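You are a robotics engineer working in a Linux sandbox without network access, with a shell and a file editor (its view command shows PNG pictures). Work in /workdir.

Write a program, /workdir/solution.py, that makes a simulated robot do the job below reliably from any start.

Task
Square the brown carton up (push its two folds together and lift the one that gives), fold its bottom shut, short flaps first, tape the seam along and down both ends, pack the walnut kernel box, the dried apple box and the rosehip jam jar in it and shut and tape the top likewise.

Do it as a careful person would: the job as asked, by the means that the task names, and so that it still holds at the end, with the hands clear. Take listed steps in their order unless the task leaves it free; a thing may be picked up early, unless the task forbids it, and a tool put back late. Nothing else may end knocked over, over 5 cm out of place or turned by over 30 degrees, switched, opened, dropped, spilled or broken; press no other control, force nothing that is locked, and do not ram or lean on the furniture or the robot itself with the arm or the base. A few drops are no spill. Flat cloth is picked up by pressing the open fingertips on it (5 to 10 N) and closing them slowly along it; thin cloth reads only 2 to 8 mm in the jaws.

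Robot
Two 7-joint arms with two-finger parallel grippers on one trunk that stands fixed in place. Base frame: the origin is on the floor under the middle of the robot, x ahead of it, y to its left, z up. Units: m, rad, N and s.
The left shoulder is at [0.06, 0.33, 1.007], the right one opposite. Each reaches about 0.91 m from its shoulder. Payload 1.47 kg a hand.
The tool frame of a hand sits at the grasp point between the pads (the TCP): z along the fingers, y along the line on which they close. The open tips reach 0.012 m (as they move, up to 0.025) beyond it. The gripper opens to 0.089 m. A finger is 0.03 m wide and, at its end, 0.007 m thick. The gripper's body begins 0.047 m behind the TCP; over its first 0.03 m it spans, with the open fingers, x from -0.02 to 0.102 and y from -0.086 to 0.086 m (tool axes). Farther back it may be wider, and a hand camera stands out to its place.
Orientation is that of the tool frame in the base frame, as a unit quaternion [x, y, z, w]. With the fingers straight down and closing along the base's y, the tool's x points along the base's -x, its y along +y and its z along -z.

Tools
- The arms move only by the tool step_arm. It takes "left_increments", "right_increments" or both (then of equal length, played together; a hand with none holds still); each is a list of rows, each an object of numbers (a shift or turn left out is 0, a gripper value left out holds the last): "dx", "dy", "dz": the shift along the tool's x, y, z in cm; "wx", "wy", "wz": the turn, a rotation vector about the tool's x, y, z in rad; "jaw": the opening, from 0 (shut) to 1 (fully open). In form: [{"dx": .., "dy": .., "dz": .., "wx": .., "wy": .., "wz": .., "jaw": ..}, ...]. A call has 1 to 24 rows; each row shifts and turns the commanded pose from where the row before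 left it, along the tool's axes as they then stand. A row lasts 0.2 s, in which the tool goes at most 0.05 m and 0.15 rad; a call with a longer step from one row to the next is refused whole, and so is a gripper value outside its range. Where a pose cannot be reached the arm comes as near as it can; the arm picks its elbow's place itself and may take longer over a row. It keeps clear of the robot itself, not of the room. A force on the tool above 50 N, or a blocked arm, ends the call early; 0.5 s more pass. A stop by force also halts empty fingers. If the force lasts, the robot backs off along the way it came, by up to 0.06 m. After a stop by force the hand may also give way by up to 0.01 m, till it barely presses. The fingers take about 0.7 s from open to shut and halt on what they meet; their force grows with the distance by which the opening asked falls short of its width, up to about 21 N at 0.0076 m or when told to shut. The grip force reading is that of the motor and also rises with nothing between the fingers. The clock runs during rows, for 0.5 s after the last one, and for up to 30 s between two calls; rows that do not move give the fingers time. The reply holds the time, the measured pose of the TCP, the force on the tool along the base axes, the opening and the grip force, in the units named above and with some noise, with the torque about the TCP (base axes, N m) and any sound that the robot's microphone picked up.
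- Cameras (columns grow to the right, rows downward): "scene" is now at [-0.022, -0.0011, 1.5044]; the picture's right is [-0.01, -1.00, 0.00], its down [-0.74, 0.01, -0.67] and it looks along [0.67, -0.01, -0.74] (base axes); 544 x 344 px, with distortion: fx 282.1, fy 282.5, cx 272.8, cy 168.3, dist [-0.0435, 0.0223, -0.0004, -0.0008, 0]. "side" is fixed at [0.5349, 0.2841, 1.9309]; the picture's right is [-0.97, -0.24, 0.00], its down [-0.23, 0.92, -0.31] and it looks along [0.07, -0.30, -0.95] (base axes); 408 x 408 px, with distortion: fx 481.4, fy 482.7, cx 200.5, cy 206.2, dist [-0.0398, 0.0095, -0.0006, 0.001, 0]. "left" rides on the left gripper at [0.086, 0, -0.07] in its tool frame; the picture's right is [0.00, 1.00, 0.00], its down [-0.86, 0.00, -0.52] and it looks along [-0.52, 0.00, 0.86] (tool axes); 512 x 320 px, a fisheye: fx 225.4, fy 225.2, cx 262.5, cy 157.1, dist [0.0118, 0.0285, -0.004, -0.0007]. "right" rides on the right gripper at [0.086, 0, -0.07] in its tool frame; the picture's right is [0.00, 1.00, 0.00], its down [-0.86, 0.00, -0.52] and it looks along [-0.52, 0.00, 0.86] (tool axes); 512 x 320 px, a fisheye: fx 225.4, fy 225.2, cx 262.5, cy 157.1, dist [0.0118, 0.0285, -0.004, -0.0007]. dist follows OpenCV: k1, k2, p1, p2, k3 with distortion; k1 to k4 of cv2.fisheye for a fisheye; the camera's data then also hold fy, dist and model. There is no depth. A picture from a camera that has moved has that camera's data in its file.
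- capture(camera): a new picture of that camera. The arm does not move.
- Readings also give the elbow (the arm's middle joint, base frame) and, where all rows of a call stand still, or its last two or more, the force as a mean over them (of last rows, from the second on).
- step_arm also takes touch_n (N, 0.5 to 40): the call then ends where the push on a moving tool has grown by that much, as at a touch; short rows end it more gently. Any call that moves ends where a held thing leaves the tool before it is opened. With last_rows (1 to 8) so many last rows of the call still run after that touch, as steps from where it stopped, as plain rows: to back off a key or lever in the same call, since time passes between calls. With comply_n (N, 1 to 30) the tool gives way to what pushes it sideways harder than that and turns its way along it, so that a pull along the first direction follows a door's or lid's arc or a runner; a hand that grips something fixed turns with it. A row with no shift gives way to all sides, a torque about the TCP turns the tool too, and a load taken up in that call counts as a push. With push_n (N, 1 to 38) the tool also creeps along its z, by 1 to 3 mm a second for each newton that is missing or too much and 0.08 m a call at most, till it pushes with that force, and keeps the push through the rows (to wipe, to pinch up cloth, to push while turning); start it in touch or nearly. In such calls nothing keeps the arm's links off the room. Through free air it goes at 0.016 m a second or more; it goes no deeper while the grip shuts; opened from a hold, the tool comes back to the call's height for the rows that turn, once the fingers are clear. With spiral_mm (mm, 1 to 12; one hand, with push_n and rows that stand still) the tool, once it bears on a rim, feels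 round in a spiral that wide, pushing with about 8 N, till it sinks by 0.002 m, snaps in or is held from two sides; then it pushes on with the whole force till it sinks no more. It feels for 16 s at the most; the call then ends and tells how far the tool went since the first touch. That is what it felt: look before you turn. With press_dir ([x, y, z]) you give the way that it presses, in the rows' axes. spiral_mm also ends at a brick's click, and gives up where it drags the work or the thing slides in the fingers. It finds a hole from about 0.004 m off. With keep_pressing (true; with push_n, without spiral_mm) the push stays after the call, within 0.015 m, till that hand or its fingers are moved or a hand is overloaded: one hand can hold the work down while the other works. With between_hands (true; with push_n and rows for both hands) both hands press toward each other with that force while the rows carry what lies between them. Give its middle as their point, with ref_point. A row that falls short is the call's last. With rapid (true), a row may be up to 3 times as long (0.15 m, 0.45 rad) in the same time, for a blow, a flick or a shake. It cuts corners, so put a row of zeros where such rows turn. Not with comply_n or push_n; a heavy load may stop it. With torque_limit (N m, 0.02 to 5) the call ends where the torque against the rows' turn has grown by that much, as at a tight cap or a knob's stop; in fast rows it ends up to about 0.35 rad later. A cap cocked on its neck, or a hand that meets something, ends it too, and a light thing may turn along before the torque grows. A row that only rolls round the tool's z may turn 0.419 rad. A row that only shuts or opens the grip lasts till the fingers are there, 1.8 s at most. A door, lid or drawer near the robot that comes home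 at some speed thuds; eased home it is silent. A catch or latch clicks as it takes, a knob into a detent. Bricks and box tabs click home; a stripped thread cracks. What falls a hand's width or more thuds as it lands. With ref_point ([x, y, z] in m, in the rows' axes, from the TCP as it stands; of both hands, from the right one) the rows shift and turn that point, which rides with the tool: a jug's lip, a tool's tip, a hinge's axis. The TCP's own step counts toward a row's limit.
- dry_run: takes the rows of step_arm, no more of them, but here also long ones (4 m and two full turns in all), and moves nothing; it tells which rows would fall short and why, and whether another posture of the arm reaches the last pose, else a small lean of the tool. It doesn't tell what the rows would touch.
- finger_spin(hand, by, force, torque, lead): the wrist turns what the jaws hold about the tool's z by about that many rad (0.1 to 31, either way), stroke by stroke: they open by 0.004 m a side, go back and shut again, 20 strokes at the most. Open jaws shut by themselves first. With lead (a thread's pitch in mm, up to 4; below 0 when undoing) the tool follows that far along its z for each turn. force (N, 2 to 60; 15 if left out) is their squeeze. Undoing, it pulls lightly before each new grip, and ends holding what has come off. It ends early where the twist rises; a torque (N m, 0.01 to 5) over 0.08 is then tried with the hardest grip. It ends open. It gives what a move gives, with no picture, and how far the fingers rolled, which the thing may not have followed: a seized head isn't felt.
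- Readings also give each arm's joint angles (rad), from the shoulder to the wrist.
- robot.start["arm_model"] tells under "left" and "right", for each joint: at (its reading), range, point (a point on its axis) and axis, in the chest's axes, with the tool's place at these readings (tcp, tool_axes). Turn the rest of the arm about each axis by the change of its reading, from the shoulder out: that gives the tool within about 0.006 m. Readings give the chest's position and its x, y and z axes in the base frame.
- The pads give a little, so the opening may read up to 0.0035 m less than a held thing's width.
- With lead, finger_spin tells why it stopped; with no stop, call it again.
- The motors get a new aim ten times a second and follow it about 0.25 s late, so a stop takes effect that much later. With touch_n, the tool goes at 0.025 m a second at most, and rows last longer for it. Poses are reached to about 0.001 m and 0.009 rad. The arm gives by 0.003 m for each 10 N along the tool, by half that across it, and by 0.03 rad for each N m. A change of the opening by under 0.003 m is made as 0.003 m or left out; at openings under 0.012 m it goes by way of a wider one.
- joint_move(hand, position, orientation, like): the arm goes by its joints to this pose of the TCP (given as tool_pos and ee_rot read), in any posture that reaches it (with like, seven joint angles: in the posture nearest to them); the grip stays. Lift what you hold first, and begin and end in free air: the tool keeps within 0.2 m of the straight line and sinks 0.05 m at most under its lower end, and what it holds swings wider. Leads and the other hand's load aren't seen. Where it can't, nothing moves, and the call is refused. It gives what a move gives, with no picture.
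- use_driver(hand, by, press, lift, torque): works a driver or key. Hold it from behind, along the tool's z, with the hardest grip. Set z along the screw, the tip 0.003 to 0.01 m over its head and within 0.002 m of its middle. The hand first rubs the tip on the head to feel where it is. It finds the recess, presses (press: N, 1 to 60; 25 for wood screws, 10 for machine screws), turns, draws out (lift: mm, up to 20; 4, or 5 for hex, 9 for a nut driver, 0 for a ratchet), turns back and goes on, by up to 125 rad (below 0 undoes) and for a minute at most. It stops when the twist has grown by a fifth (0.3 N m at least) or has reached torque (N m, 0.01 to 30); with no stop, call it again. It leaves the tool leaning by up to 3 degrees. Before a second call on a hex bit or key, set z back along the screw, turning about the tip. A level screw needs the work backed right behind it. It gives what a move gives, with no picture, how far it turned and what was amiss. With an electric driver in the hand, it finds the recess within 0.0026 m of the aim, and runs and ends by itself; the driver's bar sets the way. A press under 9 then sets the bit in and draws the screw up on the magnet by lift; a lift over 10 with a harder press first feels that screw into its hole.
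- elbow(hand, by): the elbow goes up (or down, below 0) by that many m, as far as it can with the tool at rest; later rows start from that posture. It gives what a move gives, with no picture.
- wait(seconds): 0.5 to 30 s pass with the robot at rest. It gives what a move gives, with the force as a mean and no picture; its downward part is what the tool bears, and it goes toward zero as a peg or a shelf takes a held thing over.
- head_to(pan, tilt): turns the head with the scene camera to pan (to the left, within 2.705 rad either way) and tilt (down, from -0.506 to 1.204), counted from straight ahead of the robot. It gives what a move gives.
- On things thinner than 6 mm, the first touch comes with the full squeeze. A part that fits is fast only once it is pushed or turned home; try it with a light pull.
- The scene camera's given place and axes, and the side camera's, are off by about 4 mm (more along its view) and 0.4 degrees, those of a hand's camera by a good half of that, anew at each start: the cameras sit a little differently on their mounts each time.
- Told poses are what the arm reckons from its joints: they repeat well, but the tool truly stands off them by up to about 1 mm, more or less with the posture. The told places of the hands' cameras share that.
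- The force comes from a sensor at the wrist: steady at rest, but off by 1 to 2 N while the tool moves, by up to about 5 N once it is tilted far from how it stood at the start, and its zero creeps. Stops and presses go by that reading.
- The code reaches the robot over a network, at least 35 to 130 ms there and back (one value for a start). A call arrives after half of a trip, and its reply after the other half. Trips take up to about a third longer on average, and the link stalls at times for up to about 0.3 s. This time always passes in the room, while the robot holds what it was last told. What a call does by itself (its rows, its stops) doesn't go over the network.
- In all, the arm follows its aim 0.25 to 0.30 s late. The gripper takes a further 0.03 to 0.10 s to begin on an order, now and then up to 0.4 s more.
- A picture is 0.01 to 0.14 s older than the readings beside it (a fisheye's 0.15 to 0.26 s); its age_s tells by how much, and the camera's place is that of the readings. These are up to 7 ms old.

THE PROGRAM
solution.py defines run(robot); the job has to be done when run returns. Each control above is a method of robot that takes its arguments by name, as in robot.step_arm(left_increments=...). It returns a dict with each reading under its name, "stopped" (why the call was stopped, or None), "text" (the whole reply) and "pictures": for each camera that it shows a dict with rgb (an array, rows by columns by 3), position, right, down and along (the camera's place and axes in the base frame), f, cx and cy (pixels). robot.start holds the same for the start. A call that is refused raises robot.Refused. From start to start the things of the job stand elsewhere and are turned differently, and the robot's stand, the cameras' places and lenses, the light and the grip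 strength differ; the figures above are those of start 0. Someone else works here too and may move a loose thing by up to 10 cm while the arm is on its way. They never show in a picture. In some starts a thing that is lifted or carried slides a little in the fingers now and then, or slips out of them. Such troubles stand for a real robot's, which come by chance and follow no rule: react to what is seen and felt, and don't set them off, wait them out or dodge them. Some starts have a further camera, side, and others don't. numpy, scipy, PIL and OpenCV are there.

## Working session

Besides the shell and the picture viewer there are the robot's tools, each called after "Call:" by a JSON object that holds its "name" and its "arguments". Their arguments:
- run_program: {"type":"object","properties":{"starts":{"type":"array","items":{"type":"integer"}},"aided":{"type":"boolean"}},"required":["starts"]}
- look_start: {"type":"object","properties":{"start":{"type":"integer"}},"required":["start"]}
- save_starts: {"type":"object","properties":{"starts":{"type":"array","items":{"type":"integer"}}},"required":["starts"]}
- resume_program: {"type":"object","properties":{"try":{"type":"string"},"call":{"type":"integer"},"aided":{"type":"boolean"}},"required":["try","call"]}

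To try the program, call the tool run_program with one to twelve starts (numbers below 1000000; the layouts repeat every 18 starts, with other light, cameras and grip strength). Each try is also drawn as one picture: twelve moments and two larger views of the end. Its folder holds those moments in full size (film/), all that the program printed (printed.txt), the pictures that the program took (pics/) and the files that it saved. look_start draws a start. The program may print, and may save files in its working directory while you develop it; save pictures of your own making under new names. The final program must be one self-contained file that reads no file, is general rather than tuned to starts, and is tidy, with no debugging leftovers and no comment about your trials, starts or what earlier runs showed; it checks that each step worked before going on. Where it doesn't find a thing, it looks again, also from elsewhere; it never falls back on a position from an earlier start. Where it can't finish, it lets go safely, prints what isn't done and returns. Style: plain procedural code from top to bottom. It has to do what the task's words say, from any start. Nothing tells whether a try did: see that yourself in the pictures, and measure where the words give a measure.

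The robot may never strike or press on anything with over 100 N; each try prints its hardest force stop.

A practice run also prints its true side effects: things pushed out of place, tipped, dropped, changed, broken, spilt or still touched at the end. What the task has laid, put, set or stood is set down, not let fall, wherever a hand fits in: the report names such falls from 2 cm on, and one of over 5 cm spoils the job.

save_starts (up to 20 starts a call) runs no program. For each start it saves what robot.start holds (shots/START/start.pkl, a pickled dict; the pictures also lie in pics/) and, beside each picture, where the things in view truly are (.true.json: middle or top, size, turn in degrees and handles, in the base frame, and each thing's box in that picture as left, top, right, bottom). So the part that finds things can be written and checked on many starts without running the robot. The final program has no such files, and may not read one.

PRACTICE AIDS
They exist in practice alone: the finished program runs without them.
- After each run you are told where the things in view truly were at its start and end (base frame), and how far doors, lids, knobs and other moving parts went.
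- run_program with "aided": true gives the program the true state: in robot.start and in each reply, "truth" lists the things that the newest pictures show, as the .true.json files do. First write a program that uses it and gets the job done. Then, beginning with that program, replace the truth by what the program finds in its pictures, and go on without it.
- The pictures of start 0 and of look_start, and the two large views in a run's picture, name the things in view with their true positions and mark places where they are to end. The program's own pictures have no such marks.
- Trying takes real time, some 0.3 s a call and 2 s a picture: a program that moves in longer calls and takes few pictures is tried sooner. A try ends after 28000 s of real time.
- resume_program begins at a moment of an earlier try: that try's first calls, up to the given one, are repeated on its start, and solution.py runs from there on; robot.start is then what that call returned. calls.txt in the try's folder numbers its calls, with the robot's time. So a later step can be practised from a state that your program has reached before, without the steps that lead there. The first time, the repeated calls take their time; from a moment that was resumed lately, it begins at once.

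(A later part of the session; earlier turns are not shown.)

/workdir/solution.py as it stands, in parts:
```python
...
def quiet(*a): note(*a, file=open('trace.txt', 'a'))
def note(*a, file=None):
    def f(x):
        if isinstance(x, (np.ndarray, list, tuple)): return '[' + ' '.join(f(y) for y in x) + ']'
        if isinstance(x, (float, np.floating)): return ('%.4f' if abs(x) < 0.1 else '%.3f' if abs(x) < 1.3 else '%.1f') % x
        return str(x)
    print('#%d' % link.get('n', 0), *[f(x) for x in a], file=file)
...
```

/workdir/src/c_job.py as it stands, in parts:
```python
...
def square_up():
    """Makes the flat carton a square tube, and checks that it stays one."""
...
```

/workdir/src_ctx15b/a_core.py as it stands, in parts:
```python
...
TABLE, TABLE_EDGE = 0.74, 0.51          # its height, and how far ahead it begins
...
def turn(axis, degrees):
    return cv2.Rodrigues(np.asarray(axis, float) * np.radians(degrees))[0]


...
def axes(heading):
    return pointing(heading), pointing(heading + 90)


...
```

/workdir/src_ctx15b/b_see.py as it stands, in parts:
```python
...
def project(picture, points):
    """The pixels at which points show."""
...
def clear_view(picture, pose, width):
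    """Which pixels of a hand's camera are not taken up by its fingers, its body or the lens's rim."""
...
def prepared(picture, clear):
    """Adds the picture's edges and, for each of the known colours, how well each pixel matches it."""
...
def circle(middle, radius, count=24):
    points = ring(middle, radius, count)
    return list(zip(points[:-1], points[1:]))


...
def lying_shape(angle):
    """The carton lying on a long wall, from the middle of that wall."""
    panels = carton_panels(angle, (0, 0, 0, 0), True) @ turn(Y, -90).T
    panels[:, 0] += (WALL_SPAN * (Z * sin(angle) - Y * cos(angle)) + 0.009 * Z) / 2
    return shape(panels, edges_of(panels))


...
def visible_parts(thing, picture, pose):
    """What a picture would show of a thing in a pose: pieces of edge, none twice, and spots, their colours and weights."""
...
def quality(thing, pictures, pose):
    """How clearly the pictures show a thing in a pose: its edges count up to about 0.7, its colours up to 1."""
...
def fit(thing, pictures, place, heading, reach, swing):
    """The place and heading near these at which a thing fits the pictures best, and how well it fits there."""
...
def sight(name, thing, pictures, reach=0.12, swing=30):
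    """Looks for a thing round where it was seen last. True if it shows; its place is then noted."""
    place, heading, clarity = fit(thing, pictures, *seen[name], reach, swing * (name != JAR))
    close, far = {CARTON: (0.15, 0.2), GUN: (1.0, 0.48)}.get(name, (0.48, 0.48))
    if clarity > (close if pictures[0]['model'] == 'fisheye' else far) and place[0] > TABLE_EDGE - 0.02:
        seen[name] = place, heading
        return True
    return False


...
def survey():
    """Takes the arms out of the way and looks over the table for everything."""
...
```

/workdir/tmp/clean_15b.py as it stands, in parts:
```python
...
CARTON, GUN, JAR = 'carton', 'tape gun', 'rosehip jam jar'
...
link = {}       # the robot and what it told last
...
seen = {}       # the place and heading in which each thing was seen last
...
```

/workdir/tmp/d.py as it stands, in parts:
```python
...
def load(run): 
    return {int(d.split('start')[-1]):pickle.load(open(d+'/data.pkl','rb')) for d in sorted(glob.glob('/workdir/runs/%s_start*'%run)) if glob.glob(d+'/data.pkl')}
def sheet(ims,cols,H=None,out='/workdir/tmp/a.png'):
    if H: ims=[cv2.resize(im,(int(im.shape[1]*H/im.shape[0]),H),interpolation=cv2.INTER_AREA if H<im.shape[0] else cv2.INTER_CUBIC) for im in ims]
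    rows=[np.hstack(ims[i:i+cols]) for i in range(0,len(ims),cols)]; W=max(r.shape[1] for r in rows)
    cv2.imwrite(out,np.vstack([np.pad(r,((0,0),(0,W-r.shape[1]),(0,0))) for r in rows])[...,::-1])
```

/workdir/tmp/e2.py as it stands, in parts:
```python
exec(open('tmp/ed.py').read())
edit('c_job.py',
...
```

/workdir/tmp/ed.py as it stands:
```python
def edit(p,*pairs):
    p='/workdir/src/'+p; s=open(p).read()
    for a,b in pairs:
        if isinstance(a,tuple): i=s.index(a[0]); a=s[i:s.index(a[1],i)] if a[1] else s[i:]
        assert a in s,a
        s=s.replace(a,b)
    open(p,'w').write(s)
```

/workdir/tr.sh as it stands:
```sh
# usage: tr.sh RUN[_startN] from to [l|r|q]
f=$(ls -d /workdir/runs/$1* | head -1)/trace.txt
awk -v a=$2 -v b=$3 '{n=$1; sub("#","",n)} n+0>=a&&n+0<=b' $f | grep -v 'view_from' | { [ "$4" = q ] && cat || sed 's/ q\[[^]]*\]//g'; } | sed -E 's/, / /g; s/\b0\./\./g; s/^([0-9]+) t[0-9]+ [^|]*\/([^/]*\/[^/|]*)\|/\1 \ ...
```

```bash
cd /workdir; cat > tmp/tp3.py <<'E'
import sys; sys.path.insert(0,'tmp')
from d import *
exec(open('src/a_core.py').read()+open('src/b_see.py').read())
np.set_printoptions(precision=2,suppress=True,linewidth=200)
ims=[]
for s,D in load('126').items():
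    x=[x for x in D if 'confirm' in x['tag']][0]
    pics=[prepared(p,clear_view(p,x['poses'][c],x['widths'][c])) for c,p in x['pics'].items()]
    t=x['truth']['brown carton']; place=np.r_[t['centre'][:2],TABLE]; h=t['yaw']+90; ex,ey=axes(h); th=lying_shape(2)
    for P in ([pics[0]],[pics[1]],pics): print(s,np.array([quality(th,P,(place+d*0.001*ey,turn(Z,h))) for d in range(-10,11,2)]))
    for p in pics:
        im=cv2.resize(p['rgb'],None,fx=1.5,fy=1.5); L=visible_parts(th,p,(place,turn(Z,h)))[0]
        for a in project(p,place+L.mean(1)@turn(Z,h).T): cv2.circle(im,tuple(np.round(1.5*a).astype(int).tolist()),1,(0,255,255),-1)
        ims.append(im[:400])
sheet(ims,2)
E
python3 tmp/tp3.py; sed -n '/^def pinches/,$p' src/c_job.py
```

```text
110 [0.19 0.17 0.14 0.16 0.15 0.08 0.05 0.05 0.05 0.05 0.05]
110 [0.21 0.25 0.25 0.25 0.28 0.35 0.17 0.17 0.16 0.14 0.14]
110 [0.19 0.2  0.17 0.19 0.19 0.17 0.09 0.09 0.09 0.08 0.08]
111 [0.11 0.08 0.11 0.08 0.06 0.03 0.03 0.04 0.04 0.03 0.04]
111 [0.13 0.2  0.28 0.25 0.23 0.28 0.3  0.14 0.15 0.15 0.12]
111 [0.12 0.12 0.17 0.13 0.12 0.11 0.12 0.07 0.08 0.07 0.07]
def pinches(name, place, heading, most_lean):
    """Ways down to one of the goods for the left hand, as nearly upright as the arm allows; none if it is too far off."""
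    outward = place - arms['left']['points'][1]
    headings = [heading] if GOODS[name][0] > GOODS[name][1] else heading_of(outward) + vec(0, 45, -45)
    for pitch, roll, skew in ((0, 0, 0), (0, 6, 0), (7, 6, 0), (14, 0, 0), (14, 10, 0), (14, 12, 12), (22, 12, 12)):
        ways = []
        for heading in headings:
            off = wrap(heading_of(outward) - heading, 180)
            ahead, aside = axes(heading_of(outward) - off + np.clip(off, -skew, skew))
            fingers = (ahead * sin(pitch) - Z * cos(pitch)) * cos(roll) + aside * np.sign(off) * sin(roll)
            for side in (1, -1):
                rotation = tool(fingers, side * (ahead * cos(pitch) + Z * sin(pitch)))
                pose = placed(place + (GOODS[name][2] - PINCH) * Z, rotation, tip_reach(GOODS[name][1]) * Z)
                ways.append([shifted(pose, 0.2 * Z - 0.03 * unit(outward)), shifted(pose, 0.06 * Z), pose])
        if pitch <= most_lean and plan('left', ways)[0] > 0.2:
            quiet('pinch', name, pitch, roll, skew)
            return ways
    return []


def beside_carton(name):
    """How far a thing has to go to the left, if it lies so close behind the carton that the hand has no room; else 0."""
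    ex, ey = axes(seen[CARTON][1])
    offset = seen[name][0] - seen[CARTON][0]
    gap = offset @ ex - WIDTH / 2
    return (0.125 - gap) / ex[1] if gap < 0.083 and abs(offset @ ey) < 0.14 else 0


def room_wanted(name, others):
    """The shift that would leave room for a finger between a box and the other goods."""
    place, heading = seen[name]
    ahead, aside = axes(heading)
    pictures = look('left') if others else []
    for other in others:
        sight(other, good_shape(other), pictures)
        points = seen[other][0] + good_shape(other)['lines'].mean(1) @ turn(Z, seen[other][1]).T - place
        beside = min(points[np.abs(points @ ahead) < 0.03] @ aside, key=abs, default=1)
        gap = abs(beside) - GOODS[name][1] / 2
        quiet('gap', other, gap)
        if gap < 0.028:
            return -np.sign(beside) * (0.043 - gap) * aside
    return 0 * aside


def slanted_way(name, by, height, spot):
    """Begins the way on which the left hand brings a spot of its fingers to one of the goods and draws that along.

    The fingers slant as far as the arm's reach asks, and so that the hand clears the carton. Tells their pose at the thing.
    """
    place = seen[name][0]
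    outward = -80 if beside_carton(name) else heading_of(place - arms['left']['points'][1])
    for lean in (45, 55) if beside_carton(name) else (15, 30, 45):
        pose = placed(place + height * Z, tool(pointing(outward, 90 - lean), Z), spot)
        way = [shifted(pose, 0.2 * Z - 0.04 * pointing(outward)), shifted(pose, 0.06 * Z), pose, shifted(pose, by)]
        if plan('left', [way])[0] > 0.2:
            break
    enter('left', way)
    go('left', way[1], jaw=FULL_JAW)
    return shifted(pose, confirm(name, good_shape(name), 'left')[0] - place)


def drag(name, by):
    """Draws one of the goods along: the jar between the fingers, a box under the shut fingertips."""
    if name == JAR:
        if not pinch(name, slanted_way(name, by, GOODS[name][2] - 0.018, 0.012 * Z)):
            raise GiveUp('the fingers did not get round the ' + name)
        go('left', [shifted(aim['left'], 0.005 * Z), shifted(aim['left'], by + 0.005 * Z)], step=0.01, rest=2)
        feel('left', -0.007 * Z)
        grip('left', FULL_JAW)
    else:
        touch = shifted(slanted_way(name, by, GOODS[name][2], TIP - 0.015 * X), -0.008 * unit(by))
        grip('left', 0)
        go('left', shifted(touch, 0.012 * Z), step=0.015)
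        if not feel('left', -0.026 * Z, 3):
            raise GiveUp('the top of the %s was not felt' % name)
        go('left', [shifted(aim['left'], -0.003 * Z), shifted(aim['left'], by - 0.003 * Z)], step=0.006, rest=2)
    note('dragged', name, by, force_on('left'))
    seen[name] = seen[name][0] + by, seen[name][1]
    withdraw('left')


def pinch(name, pose):
    """Lowers the open fingers round one of the goods and takes it, which turns it square to them.

    False if they meet something on their way. The jaws tell if a box has come to lie on its side.
    """
    length, width, height = GOODS[name]
    if feel('left', pose[0] - aim['left'][0]) and aim['left'][0][2] > pose[0][2] + 0.005:
        note('blocked', aim['left'][0] - pose[0])
        return False
    take('left', name, min(width, height) - 0.007, max(width, height) + 0.005)
    if name != JAR and abs(reading('left', 'width') - height) < abs(reading('left', 'width') - width):
        GOODS[name] = length, height, width
        raise GiveUp('the %s lies on its side' % name)
    place, heading = seen[name]
    seen[name] = place, heading + wrap(heading_of(pose[1][:, 1]) + 90 - heading, 180)
    confirm(name, good_shape(name), 'left')
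    return True


def lift_good(name, ways):
    """Lifts one of the goods on the easiest of these ways. False if the fingers find no room round it."""
    place, heading = seen[name]
    way = ways[enter('left', *ways)]
    go('left', way[1], jaw=GOODS[name][1] + 0.02)
    now, new_heading = confirm(name, good_shape(name), 'left')
    swing = turn(Z, new_heading - heading)
    way = [(now + swing @ (position - place), swing @ rotation) for position, rotation in way]
    go('left', way[1], step=0.015)
    taken = pinch(name, way[2])
    go('left', way[1::-1], step=0.025)
    return taken


def pick_up(name, others, free_spot):
    """Lifts one of the goods by its top. If it is too far off or too close to something, draws it clear first."""
    for _ in range(4):
        place, heading = find_good(name)
        ways = pinches(name, place, heading, 14 if np.linalg.norm(free_spot - place) > 0.04 else 22)
        if beside_carton(name):
            by = beside_carton(name) * (Y - 0.3 * X * (place[0] > TABLE_EDGE + 0.1))
        else:
            by = room_wanted(name, others) if ways else free_spot - place
        if not by.any():
            if lift_good(name, ways):
                return
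            if not others:
                break
            toward = arms['left']['points'][1] - place if place[0] > TABLE_EDGE + 0.11 else X
            by = 0.045 * pointing(heading) * np.sign(toward @ pointing(heading))
        drag(name, by)
    raise GiveUp('the %s cannot be got at' % name)


def set_down(name, along):
    """Sets the held thing on the carton's bottom. Close over it, the hand may move aside against a short flap."""
    width, height = GOODS[name][1:]
    entry, zero = min(along, 0.01), force_on('left')
    go('left', way_in(entry, height + 0.012, width)[1:], step=0.015)
    go('left', inside(along, height + 0.012, width), step=0.006, rest=2)
    quiet('aside', force_on('left'))
    if np.abs(force_on('left') - zero).max() > 6:
        raise GiveUp('the %s met something on its way in' % name)
    level = inside(along, height - PINCH, width)[0][2]
    for _ in range(6):
        if feel('left', (level - 0.013 - aim['left'][0][2]) * Z, 2.5) and aim['left'][0][2] < level + 0.017:
            break
        note('high', aim['left'][0][2] - level, force_on('left'))
    else:
        raise GiveUp('the %s did not come to rest on the bottom' % name)
    quiet('rest', name, pose_of('left')[0][2] - level, force_on('left'))
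    grip('left', width + 0.009)
    floor, heading = top_of(FLOOR)
    seen[name] = floor + along * axes(heading)[1], heading
    go('left', [inside(along, height + 0.012, width)] + way_in(entry, height + 0.02, width)[::-1], step=0.02)


def along_carton(name):
    """How far to the left of the carton's middle a thing was seen last; None if that was outside it."""
    ahead, along = np.array(axes(seen[CARTON][1])) @ (seen[name][0] - seen[CARTON][0])
    return along if abs(ahead) < WIDTH / 2 and abs(along) < LENGTH / 2 else None


def look_inside(name):
    """Looks into the carton for a thing, and tells how far to the left of the middle it stands."""
    seen[name] = np.r_[seen[name][0][:2], TABLE + FLOOR], seen[name][1]
    if np.linalg.norm(aim['left'][0] - way_in(0, 0, 0)[0][0]) > 0.05:
        enter('left', way_in(0, 0.02, 0))
    go('left', way_in(0, 0, 0)[0], jaw=GOODS[name][1] + 0.018, rest=2)
    pictures = look('left')
    sight(CARTON, standing_shape(UPRIGHT, (SPLAY, 0, 0, 0)), pictures, 0.03)
    if not sight(name, good_shape(name), pictures, 0.08, 90) or along_carton(name) is None:
        park('left')
        sight(name, good_shape(name), look('scene'), 0.3, 90)
        raise GiveUp('the %s is not seen in the carton' % name)
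    return along_carton(name)


def push_to_end(name, side):
    """Slides a box along the carton's bottom to an end with the shut fingers."""
    width, height = GOODS[name][1:]
    floor, heading = top_of(FLOOR)
    ey = axes(heading)[1]
    behind = along_carton(name) - side * (width / 2 + 0.022 - 0.004 * side + 0.015 * abs(sin(seen[name][1] - heading)))
    go('left', way_in(behind, height + 0.015, 0)[1:], jaw=0, step=0.02, rest=2)
    if feel('left', inside(behind, 0.019, 0)[0] - aim['left'][0], 3):
        raise GiveUp('the fingers did not get down beside the ' + name)
    go('left', inside(side * (0.089 - width), 0.019, 0), step=0.003, touch=6, rest=2)
    quiet('pushed', name, force_on('left'), np.array(axes(seen[CARTON][1])) @ (tip_of('left') - seen[CARTON][0]))
    seen[name] = floor + side * (0.096 - width / 2) * ey, heading
    go('left', [backed(shifted(aim['left'], -side * 0.008 * ey), 0.005)] + way_in(0, 0.07, 0)[::-1], step=0.02)


def pack(name, along, others, free_spot):
    """Puts one of the goods into the carton, the jar in the middle and a box at the end to which along points."""
    width, height = GOODS[name][1:]
    side = np.sign(along)
    if along_carton(name) is None:
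        pick_up(name, others, free_spot)
        enter('left', way_in(min(along, 0.01), height - PINCH, width))
        set_down(name, along)
    for _ in range(4):
        now = look_inside(name)
        if not side or side * now > 0.058:
            return
        if side * now > 0.006:
            push_to_end(name, side)
        else:
            way = way_in(now + side * 0.002, height - PINCH - 0.003, width)
            go('left', way[1], jaw=width + 0.014, rest=2)
            if not pinch(name, way[2]):
                raise GiveUp('the fingers did not get round the ' + name)
            set_down(name, along)
    raise GiveUp('the %s did not get to its end of the carton' % name)


def pack_goods():
    free_spot, others = seen['walnut kernel box'][0], list(GOODS)
    top, heading = attempt(HANDS, lambda: hold_open(*top_of(UPRIGHT)))
    for name, along in zip(GOODS, (-0.025, 0.028, 0)):
        others.remove(name)
        attempt(['left'], pack, name, along, others, free_spot)
    let_flap_go(top, heading)


# ---------------------------------------------------------------- the job

def clear_away():
    """Puts back what the hands hold, and takes them clear of the table."""
    for hand in HANDS[::-1]:
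        with suppress(GiveUp):
            withdraw(hand)
    with suppress(GiveUp):
        attempt(['right'], lay_gun_back)
    for hand in HANDS:
        with suppress(GiveUp):
            if hand in laden:
                let_go(hand)
            rise(hand)


def run(robot):
    link.update(robot=robot, reply=robot.start)
    read_arms(robot.start)
    aim.update({hand: pose_of(hand) for hand in HANDS})
    steps = [('finding the things', lambda: attempt(HANDS, survey)),
             ('squaring the carton', lambda: attempt(HANDS, square_up)),
             ('standing it bottom up', lambda: attempt(HANDS, stand_carton)),
             ('shutting the bottom', lambda: attempt(HANDS, shut_flaps, BOTTOM_UP, 0)),
             ('taping the bottom', lambda: tape(BOTTOM_UP)),
             ('turning the carton over', lambda: attempt(HANDS, turn_over)),
             ('packing the goods', pack_goods),
             ('shutting the top', lambda: attempt(HANDS, shut_flaps, UPRIGHT, SPLAY_REST)),
             ('taping the top', lambda: tape(UPRIGHT))]
    for done, (_, step) in enumerate(steps):
        try:
            step()
        except (GiveUp, robot.Refused) as trouble:
            print('Stopping, because %s. Not done: %s.' % (trouble, ', '.join(words for words, _ in steps[done:])))
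            break
    else:
        print('The carton is packed and taped.')
    clear_away()
```

View /workdir/tmp/a.png

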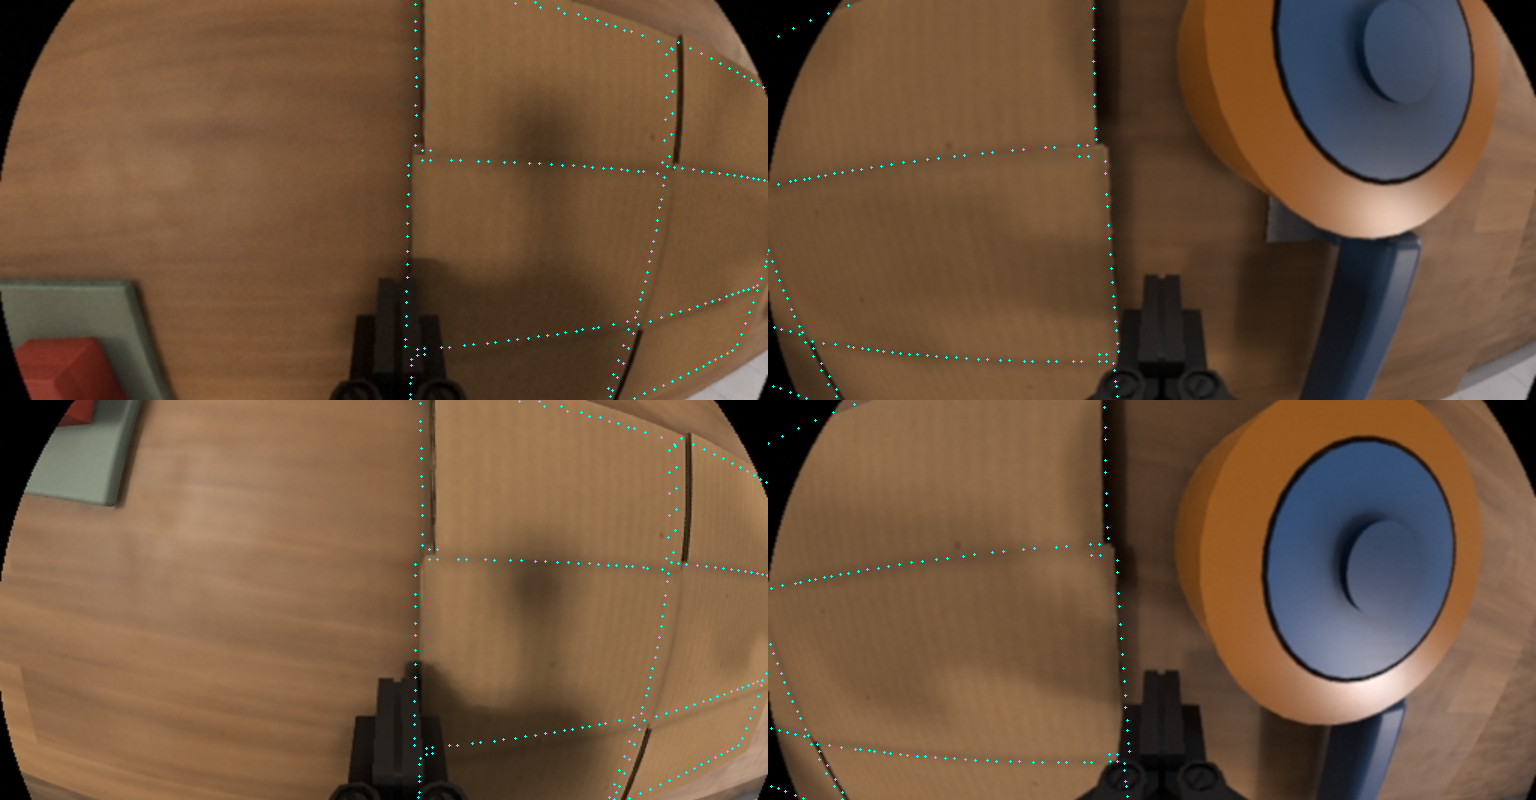

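```bash
cd /workdir; cat > tmp/e3.py <<'E'
exec(open('tmp/ed.py').read())
edit('b_see.py',
('''    """Looks for a thing round where it was seen last. True if it shows; its place is then noted."""
    place, heading, clarity = fit(thing, pictures, *seen[name], reach, swing * (name != JAR))
''','''    """Looks for a thing round where it was seen last. True if it shows; its place is then noted.

    Two cameras may disagree a little, so it is also enough that one of them shows it well.
    """
    place, heading, clarity = fit(thing, pictures, *seen[name], reach, swing * (name != JAR))
    clarity = max([clarity] + [0.75 * quality(thing, [picture], (place, turn(Z, heading))) for picture in pictures])
'''))
E
python3 tmp/e3.py; cat > src/t.py <<'E'
_confirm = confirm
def confirm(name, thing, *c):
    p, h = _confirm(name, thing, *c)
    return (p - 0.012 * Y * (link['reply']['time_s'] < 70 and abs(h) > 5), h)
@guarded
def run(robot):
    survey()
    square_up()
E
sh b.sh
```

```text
(no output)
```

Call:
{"name": "run_program", "arguments": {"starts": [110,111], "aided": true}}

```text
start 110: the program ran to its end; ended at 106 s after 61 calls; force stops 0; side effects: none; picture: runs/127_start110/film.png
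truly, at the start (base frame, m): walnut kernel box middle [0.598, 0.237, 0.769], turned 0.0 degrees; brown carton inside top [0.632, -0.13, 0.813], turned -90.0 degrees; dried apple box middle [0.598, 0.142, 0.767], turned 5.0 degrees; rosehip jam jar middle [0.598, 0.329, 0.781], turned 10.0 degrees; produce board middle [0.598, 0.234, 0.744], turned 0.0 degrees; brown carton front bottom flap middle [0.591, -0.13, 0.742], turned to 0.0 degrees (shut 90.0, open 0.0); brown carton left bottom flap middle [0.595, -0.1, 0.748], turned to 0.0 degrees (shut 90.0, open 0.0); brown carton back bottom flap middle [0.591, -0.27, 0.751], turned to 0.0 degrees (shut 90.0, open 0.0); brown carton left wall middle [0.674, -0.1, 0.748], turned to 2.0 degrees (shut 90.0, open 0.0); brown carton back wall middle [0.674, -0.27, 0.751], turned to 178.0 degrees (shut 90.0, open 0.0); brown carton left top flap middle [0.754, -0.1, 0.748], turned to 0.0 degrees (shut 90.0, open 0.0); brown carton front top flap middle [0.758, -0.13, 0.742], turned to 0.0 degrees (shut 90.0, open 0.0); brown carton back top flap middle [0.758, -0.27, 0.751], turned to 0.0 degrees (shut 90.0, open 0.0)
truly, at the end (base frame, m): brown carton middle [0.651, -0.129, 0.742], turned -89.0 degrees; walnut kernel box middle [0.598, 0.237, 0.769], turned 0.0 degrees; brown carton inside top [0.609, -0.13, 0.814], turned -89.0 degrees; dried apple box middle [0.598, 0.142, 0.767], turned 5.0 degrees; rosehip jam jar middle [0.598, 0.329, 0.781], turned 10.0 degrees; brown carton back bottom flap middle [0.567, -0.135, 0.885], turned to 0.0 degrees (shut 90.0, open 0.0); brown carton back wall middle [0.651, -0.134, 0.885], turned to 92.0 degrees (shut 90.0, open 0.0); brown carton left bottom flap middle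 [0.569, -0.031, 0.814], turned to 0.0 degrees (shut 90.0, open 0.0); brown carton right bottom flap middle [0.572, -0.235, 0.813], turned to -0.0 degrees (shut 90.0, open 0.0); brown carton left wall middle [0.649, -0.03, 0.814], turned to 88.0 degrees (shut 90.0, open 0.0); brown carton front bottom flap middle [0.567, -0.131, 0.742], turned to -0.0 degrees (shut 90.0, open 0.0); brown carton back top flap middle [0.735, -0.133, 0.885], turned to 0.0 degrees (shut 90.0, open 0.0); brown carton right wall middle [0.652, -0.234, 0.814], turned to 88.0 degrees (shut 90.0, open 0.0); brown carton left top flap middle [0.729, -0.029, 0.814], turned to 0.0 degrees (shut 90.0, open 0.0); brown carton front top flap middle [0.734, -0.128, 0.742], turned to 0.1 degrees (shut 90.0, open 0.0); blue tape gun middle [0.719, -0.46, 0.769], turned 0.0 degrees
truly, parts that move: brown carton front bottom flap turns from 90 (shut) to 0 (open) degrees: 0 at the start, -0.1 to 0.1 on the way, -0 at the end; brown carton left bottom flap turns from 90 (shut) to 0 (open) degrees: 0 at the start, 0 to 0 on the way, 0 at the end; brown carton back bottom flap turns from 90 (shut) to 0 (open) degrees: 0 at the start, 0 to 0 on the way, 0 at the end; brown carton left wall turns from 90 (shut) to 0 (open) degrees: 2 at the start, 2 to 135 on the way, 88 at the end; brown carton back wall turns from 90 (shut) to 0 (open) degrees: 178 at the start, 45 to 178 on the way, 92 at the end; brown carton left top flap turns from 90 (shut) to 0 (open) degrees: 0 at the start, 0 to 0 on the way, 0 at the end; brown carton front top flap turns from 90 (shut) to 0 (open) degrees: 0 at the start, 0 to 0.1 on the way, 0.1 at the end; brown carton back top flap turns from 90 (shut) to 0 (open) degrees: 0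 at the start, 0 to 0 on the way, 0 at the end
#61 DONE

start 111: the program ran to its end; ended at 115 s after 65 calls; force stops 0; side effects: none; picture: runs/127_start111/film.png
truly, at the start (base frame, m): brown carton middle [0.642, -0.224, 0.742], turned -78.0 degrees; walnut kernel box middle [0.756, 0.144, 0.769], turned -5.0 degrees; brown carton inside top [0.601, -0.232, 0.813], turned -78.0 degrees; dried apple box middle [0.747, 0.05, 0.767], turned 1.0 degrees; rosehip jam jar middle [0.764, 0.236, 0.781], turned 5.0 degrees; brown carton back bottom flap middle [0.588, -0.378, 0.751], turned to 0.0 degrees (shut 90.0, open 0.0); brown carton front bottom flap middle [0.56, -0.241, 0.742], turned to 0.0 degrees (shut 90.0, open 0.0); brown carton left bottom flap middle [0.558, -0.21, 0.748], turned to 0.0 degrees (shut 90.0, open 0.0); brown carton back wall middle [0.67, -0.361, 0.751], turned to 178.0 degrees (shut 90.0, open 0.0); brown carton left wall middle [0.636, -0.194, 0.748], turned to 2.0 degrees (shut 90.0, open 0.0); brown carton back top flap middle [0.752, -0.344, 0.751], turned to 0.0 degrees (shut 90.0, open 0.0); brown carton left top flap middle [0.714, -0.178, 0.748], turned to 0.0 degrees (shut 90.0, open 0.0); brown carton front top flap middle [0.724, -0.207, 0.742], turned to 0.0 degrees (shut 90.0, open 0.0); blue tape gun middle [0.722, -0.545, 0.769], turned 18.0 degrees
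truly, at the end (base frame, m): walnut kernel box middle [0.756, 0.144, 0.769], turned -5.0 degrees; brown carton inside top [0.607, -0.22, 0.814], turned -89.0 degrees; dried apple box middle [0.747, 0.05, 0.767], turned 1.0 degrees; rosehip jam jar middle [0.764, 0.236, 0.781], turned 5.0 degrees; brown carton back bottom flap middle [0.566, -0.228, 0.885], turned to 0.0 degrees (shut 90.0, open 0.0); brown carton back wall middle [0.649, -0.227, 0.885], turned to 93.0 degrees (shut 90.0, open 0.0); brown carton left bottom flap middle [0.568, -0.122, 0.814], turned to 0.0 degrees (shut 90.0, open 0.0); brown carton right bottom flap middle [0.571, -0.326, 0.813], turned to -0.0 degrees (shut 90.0, open 0.0); brown carton left wall middle [0.648, -0.121, 0.814], turned to 87.0 degrees (shut 90.0, open 0.0); brown carton front bottom flap middle [0.565, -0.221, 0.742], turned to -0.0 degrees (shut 90.0, open 0.0); brown carton back top flap middle [0.733, -0.226, 0.885], turned to 0.0 degrees (shut 90.0, open 0.0); brown carton right wall middle [0.65, -0.325, 0.814], turned to 87.0 degrees (shut 90.0, open 0.0); brown carton left top flap middle [0.728, -0.12, 0.814], turned to 0.0 degrees (shut 90.0, open 0.0); blue tape gun middle [0.722, -0.545, 0.769], turned 18.0 degrees; brown carton front top flap middle [0.733, -0.219, 0.742], turned to 0.0 degrees (shut 90.0, open 0.0)
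truly, parts that move: brown carton back bottom flap turns from 90 (shut) to 0 (open) degrees: 0 at the start, 0 to 0 on the way, 0 at the end; brown carton front bottom flap turns from 90 (shut) to 0 (open) degrees: 0 at the start, 0 to 0.2 on the way, -0 at the end; brown carton left bottom flap turns from 90 (shut) to 0 (open) degrees: 0 at the start, 0 to 0 on the way, 0 at the end; brown carton back wall turns from 90 (shut) to 0 (open) degrees: 178 at the start, 45 to 178 on the way, 93 at the end; brown carton left wall turns from 90 (shut) to 0 (open) degrees: 2 at the start, 2 to 135 on the way, 87 at the end; brown carton back top flap turns from 90 (shut) to 0 (open) degrees: 0 at the start, 0 to 0 on the way, 0 at the end; brown carton left top flap turns from 90 (shut) to 0 (open) degrees: 0 at the start, 0 to 0 on the way, 0 at the end; brown carton front top flap turns from 90 (shut) to 0 (open) degrees: 0 at the start, 0 to 0 on the way, 0 at the end
#65 DONE
```

```bash
cd /workdir; sh tr.sh 127_start111 27 36 l; python3 mk.py; cp solution.py tmp/clean_16a.py; rm -rf src_ctx16a; cp -r src src_ctx16a; awk 'length>128' solution.py | wc -l; grep -c "note(\|quiet(\|verbose" solution.py; python3 -m pyflakes solution.py 2>/dev/null | head
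```

```text
#27 see square_up/push_folds/confirm/confirm carton (.641 -.231 12) q0.18 moved 10 err -2 -6 -.2 
28 t46 square_up:1080/push_folds:1015 | [.605 -.122 .784] F[.0 -.5 -.3] w0.0000 
29 push_folds:1017/beside_fold:984 | [.606 -.122 .774] F[.3 -.4 .2] w0.0000 
30 push_folds:1017/beside_fold:984 | [.606 -.122 .773] F[.1 .0 .9] w0.0000 
31 push_folds:1017/beside_fold:983 | [.604 -.116 .777] F[.4 -.6 .0] w0.0000 
32 push_folds:1017/beside_fold:984 | [.604 -.116 .768] F[.3 -.2 .2] w0.0000 
#32 left tip [.611 -.119 .744]
33 t54 square_up:1080/push_folds:1022 | [.604 -.116 .768] F[.2 .0 .1] w0.0000 
34 t57 square_up:1080/push_folds:1022 | [.604 -.114 .768] F[.3 1.1 .0] w0.0000 
35 t58 square_up:1080/push_folds:1022 | [.604 -.116 .768] F[-.2 2.1 .2] w0.0000 
36 t63 square_up:1080/push_folds:1033 | [.628 -.112 .768] F[-1.3 5.3 .8] w0.0000 
1893 lines; longest 125 ; over 130: 0
0
0
```

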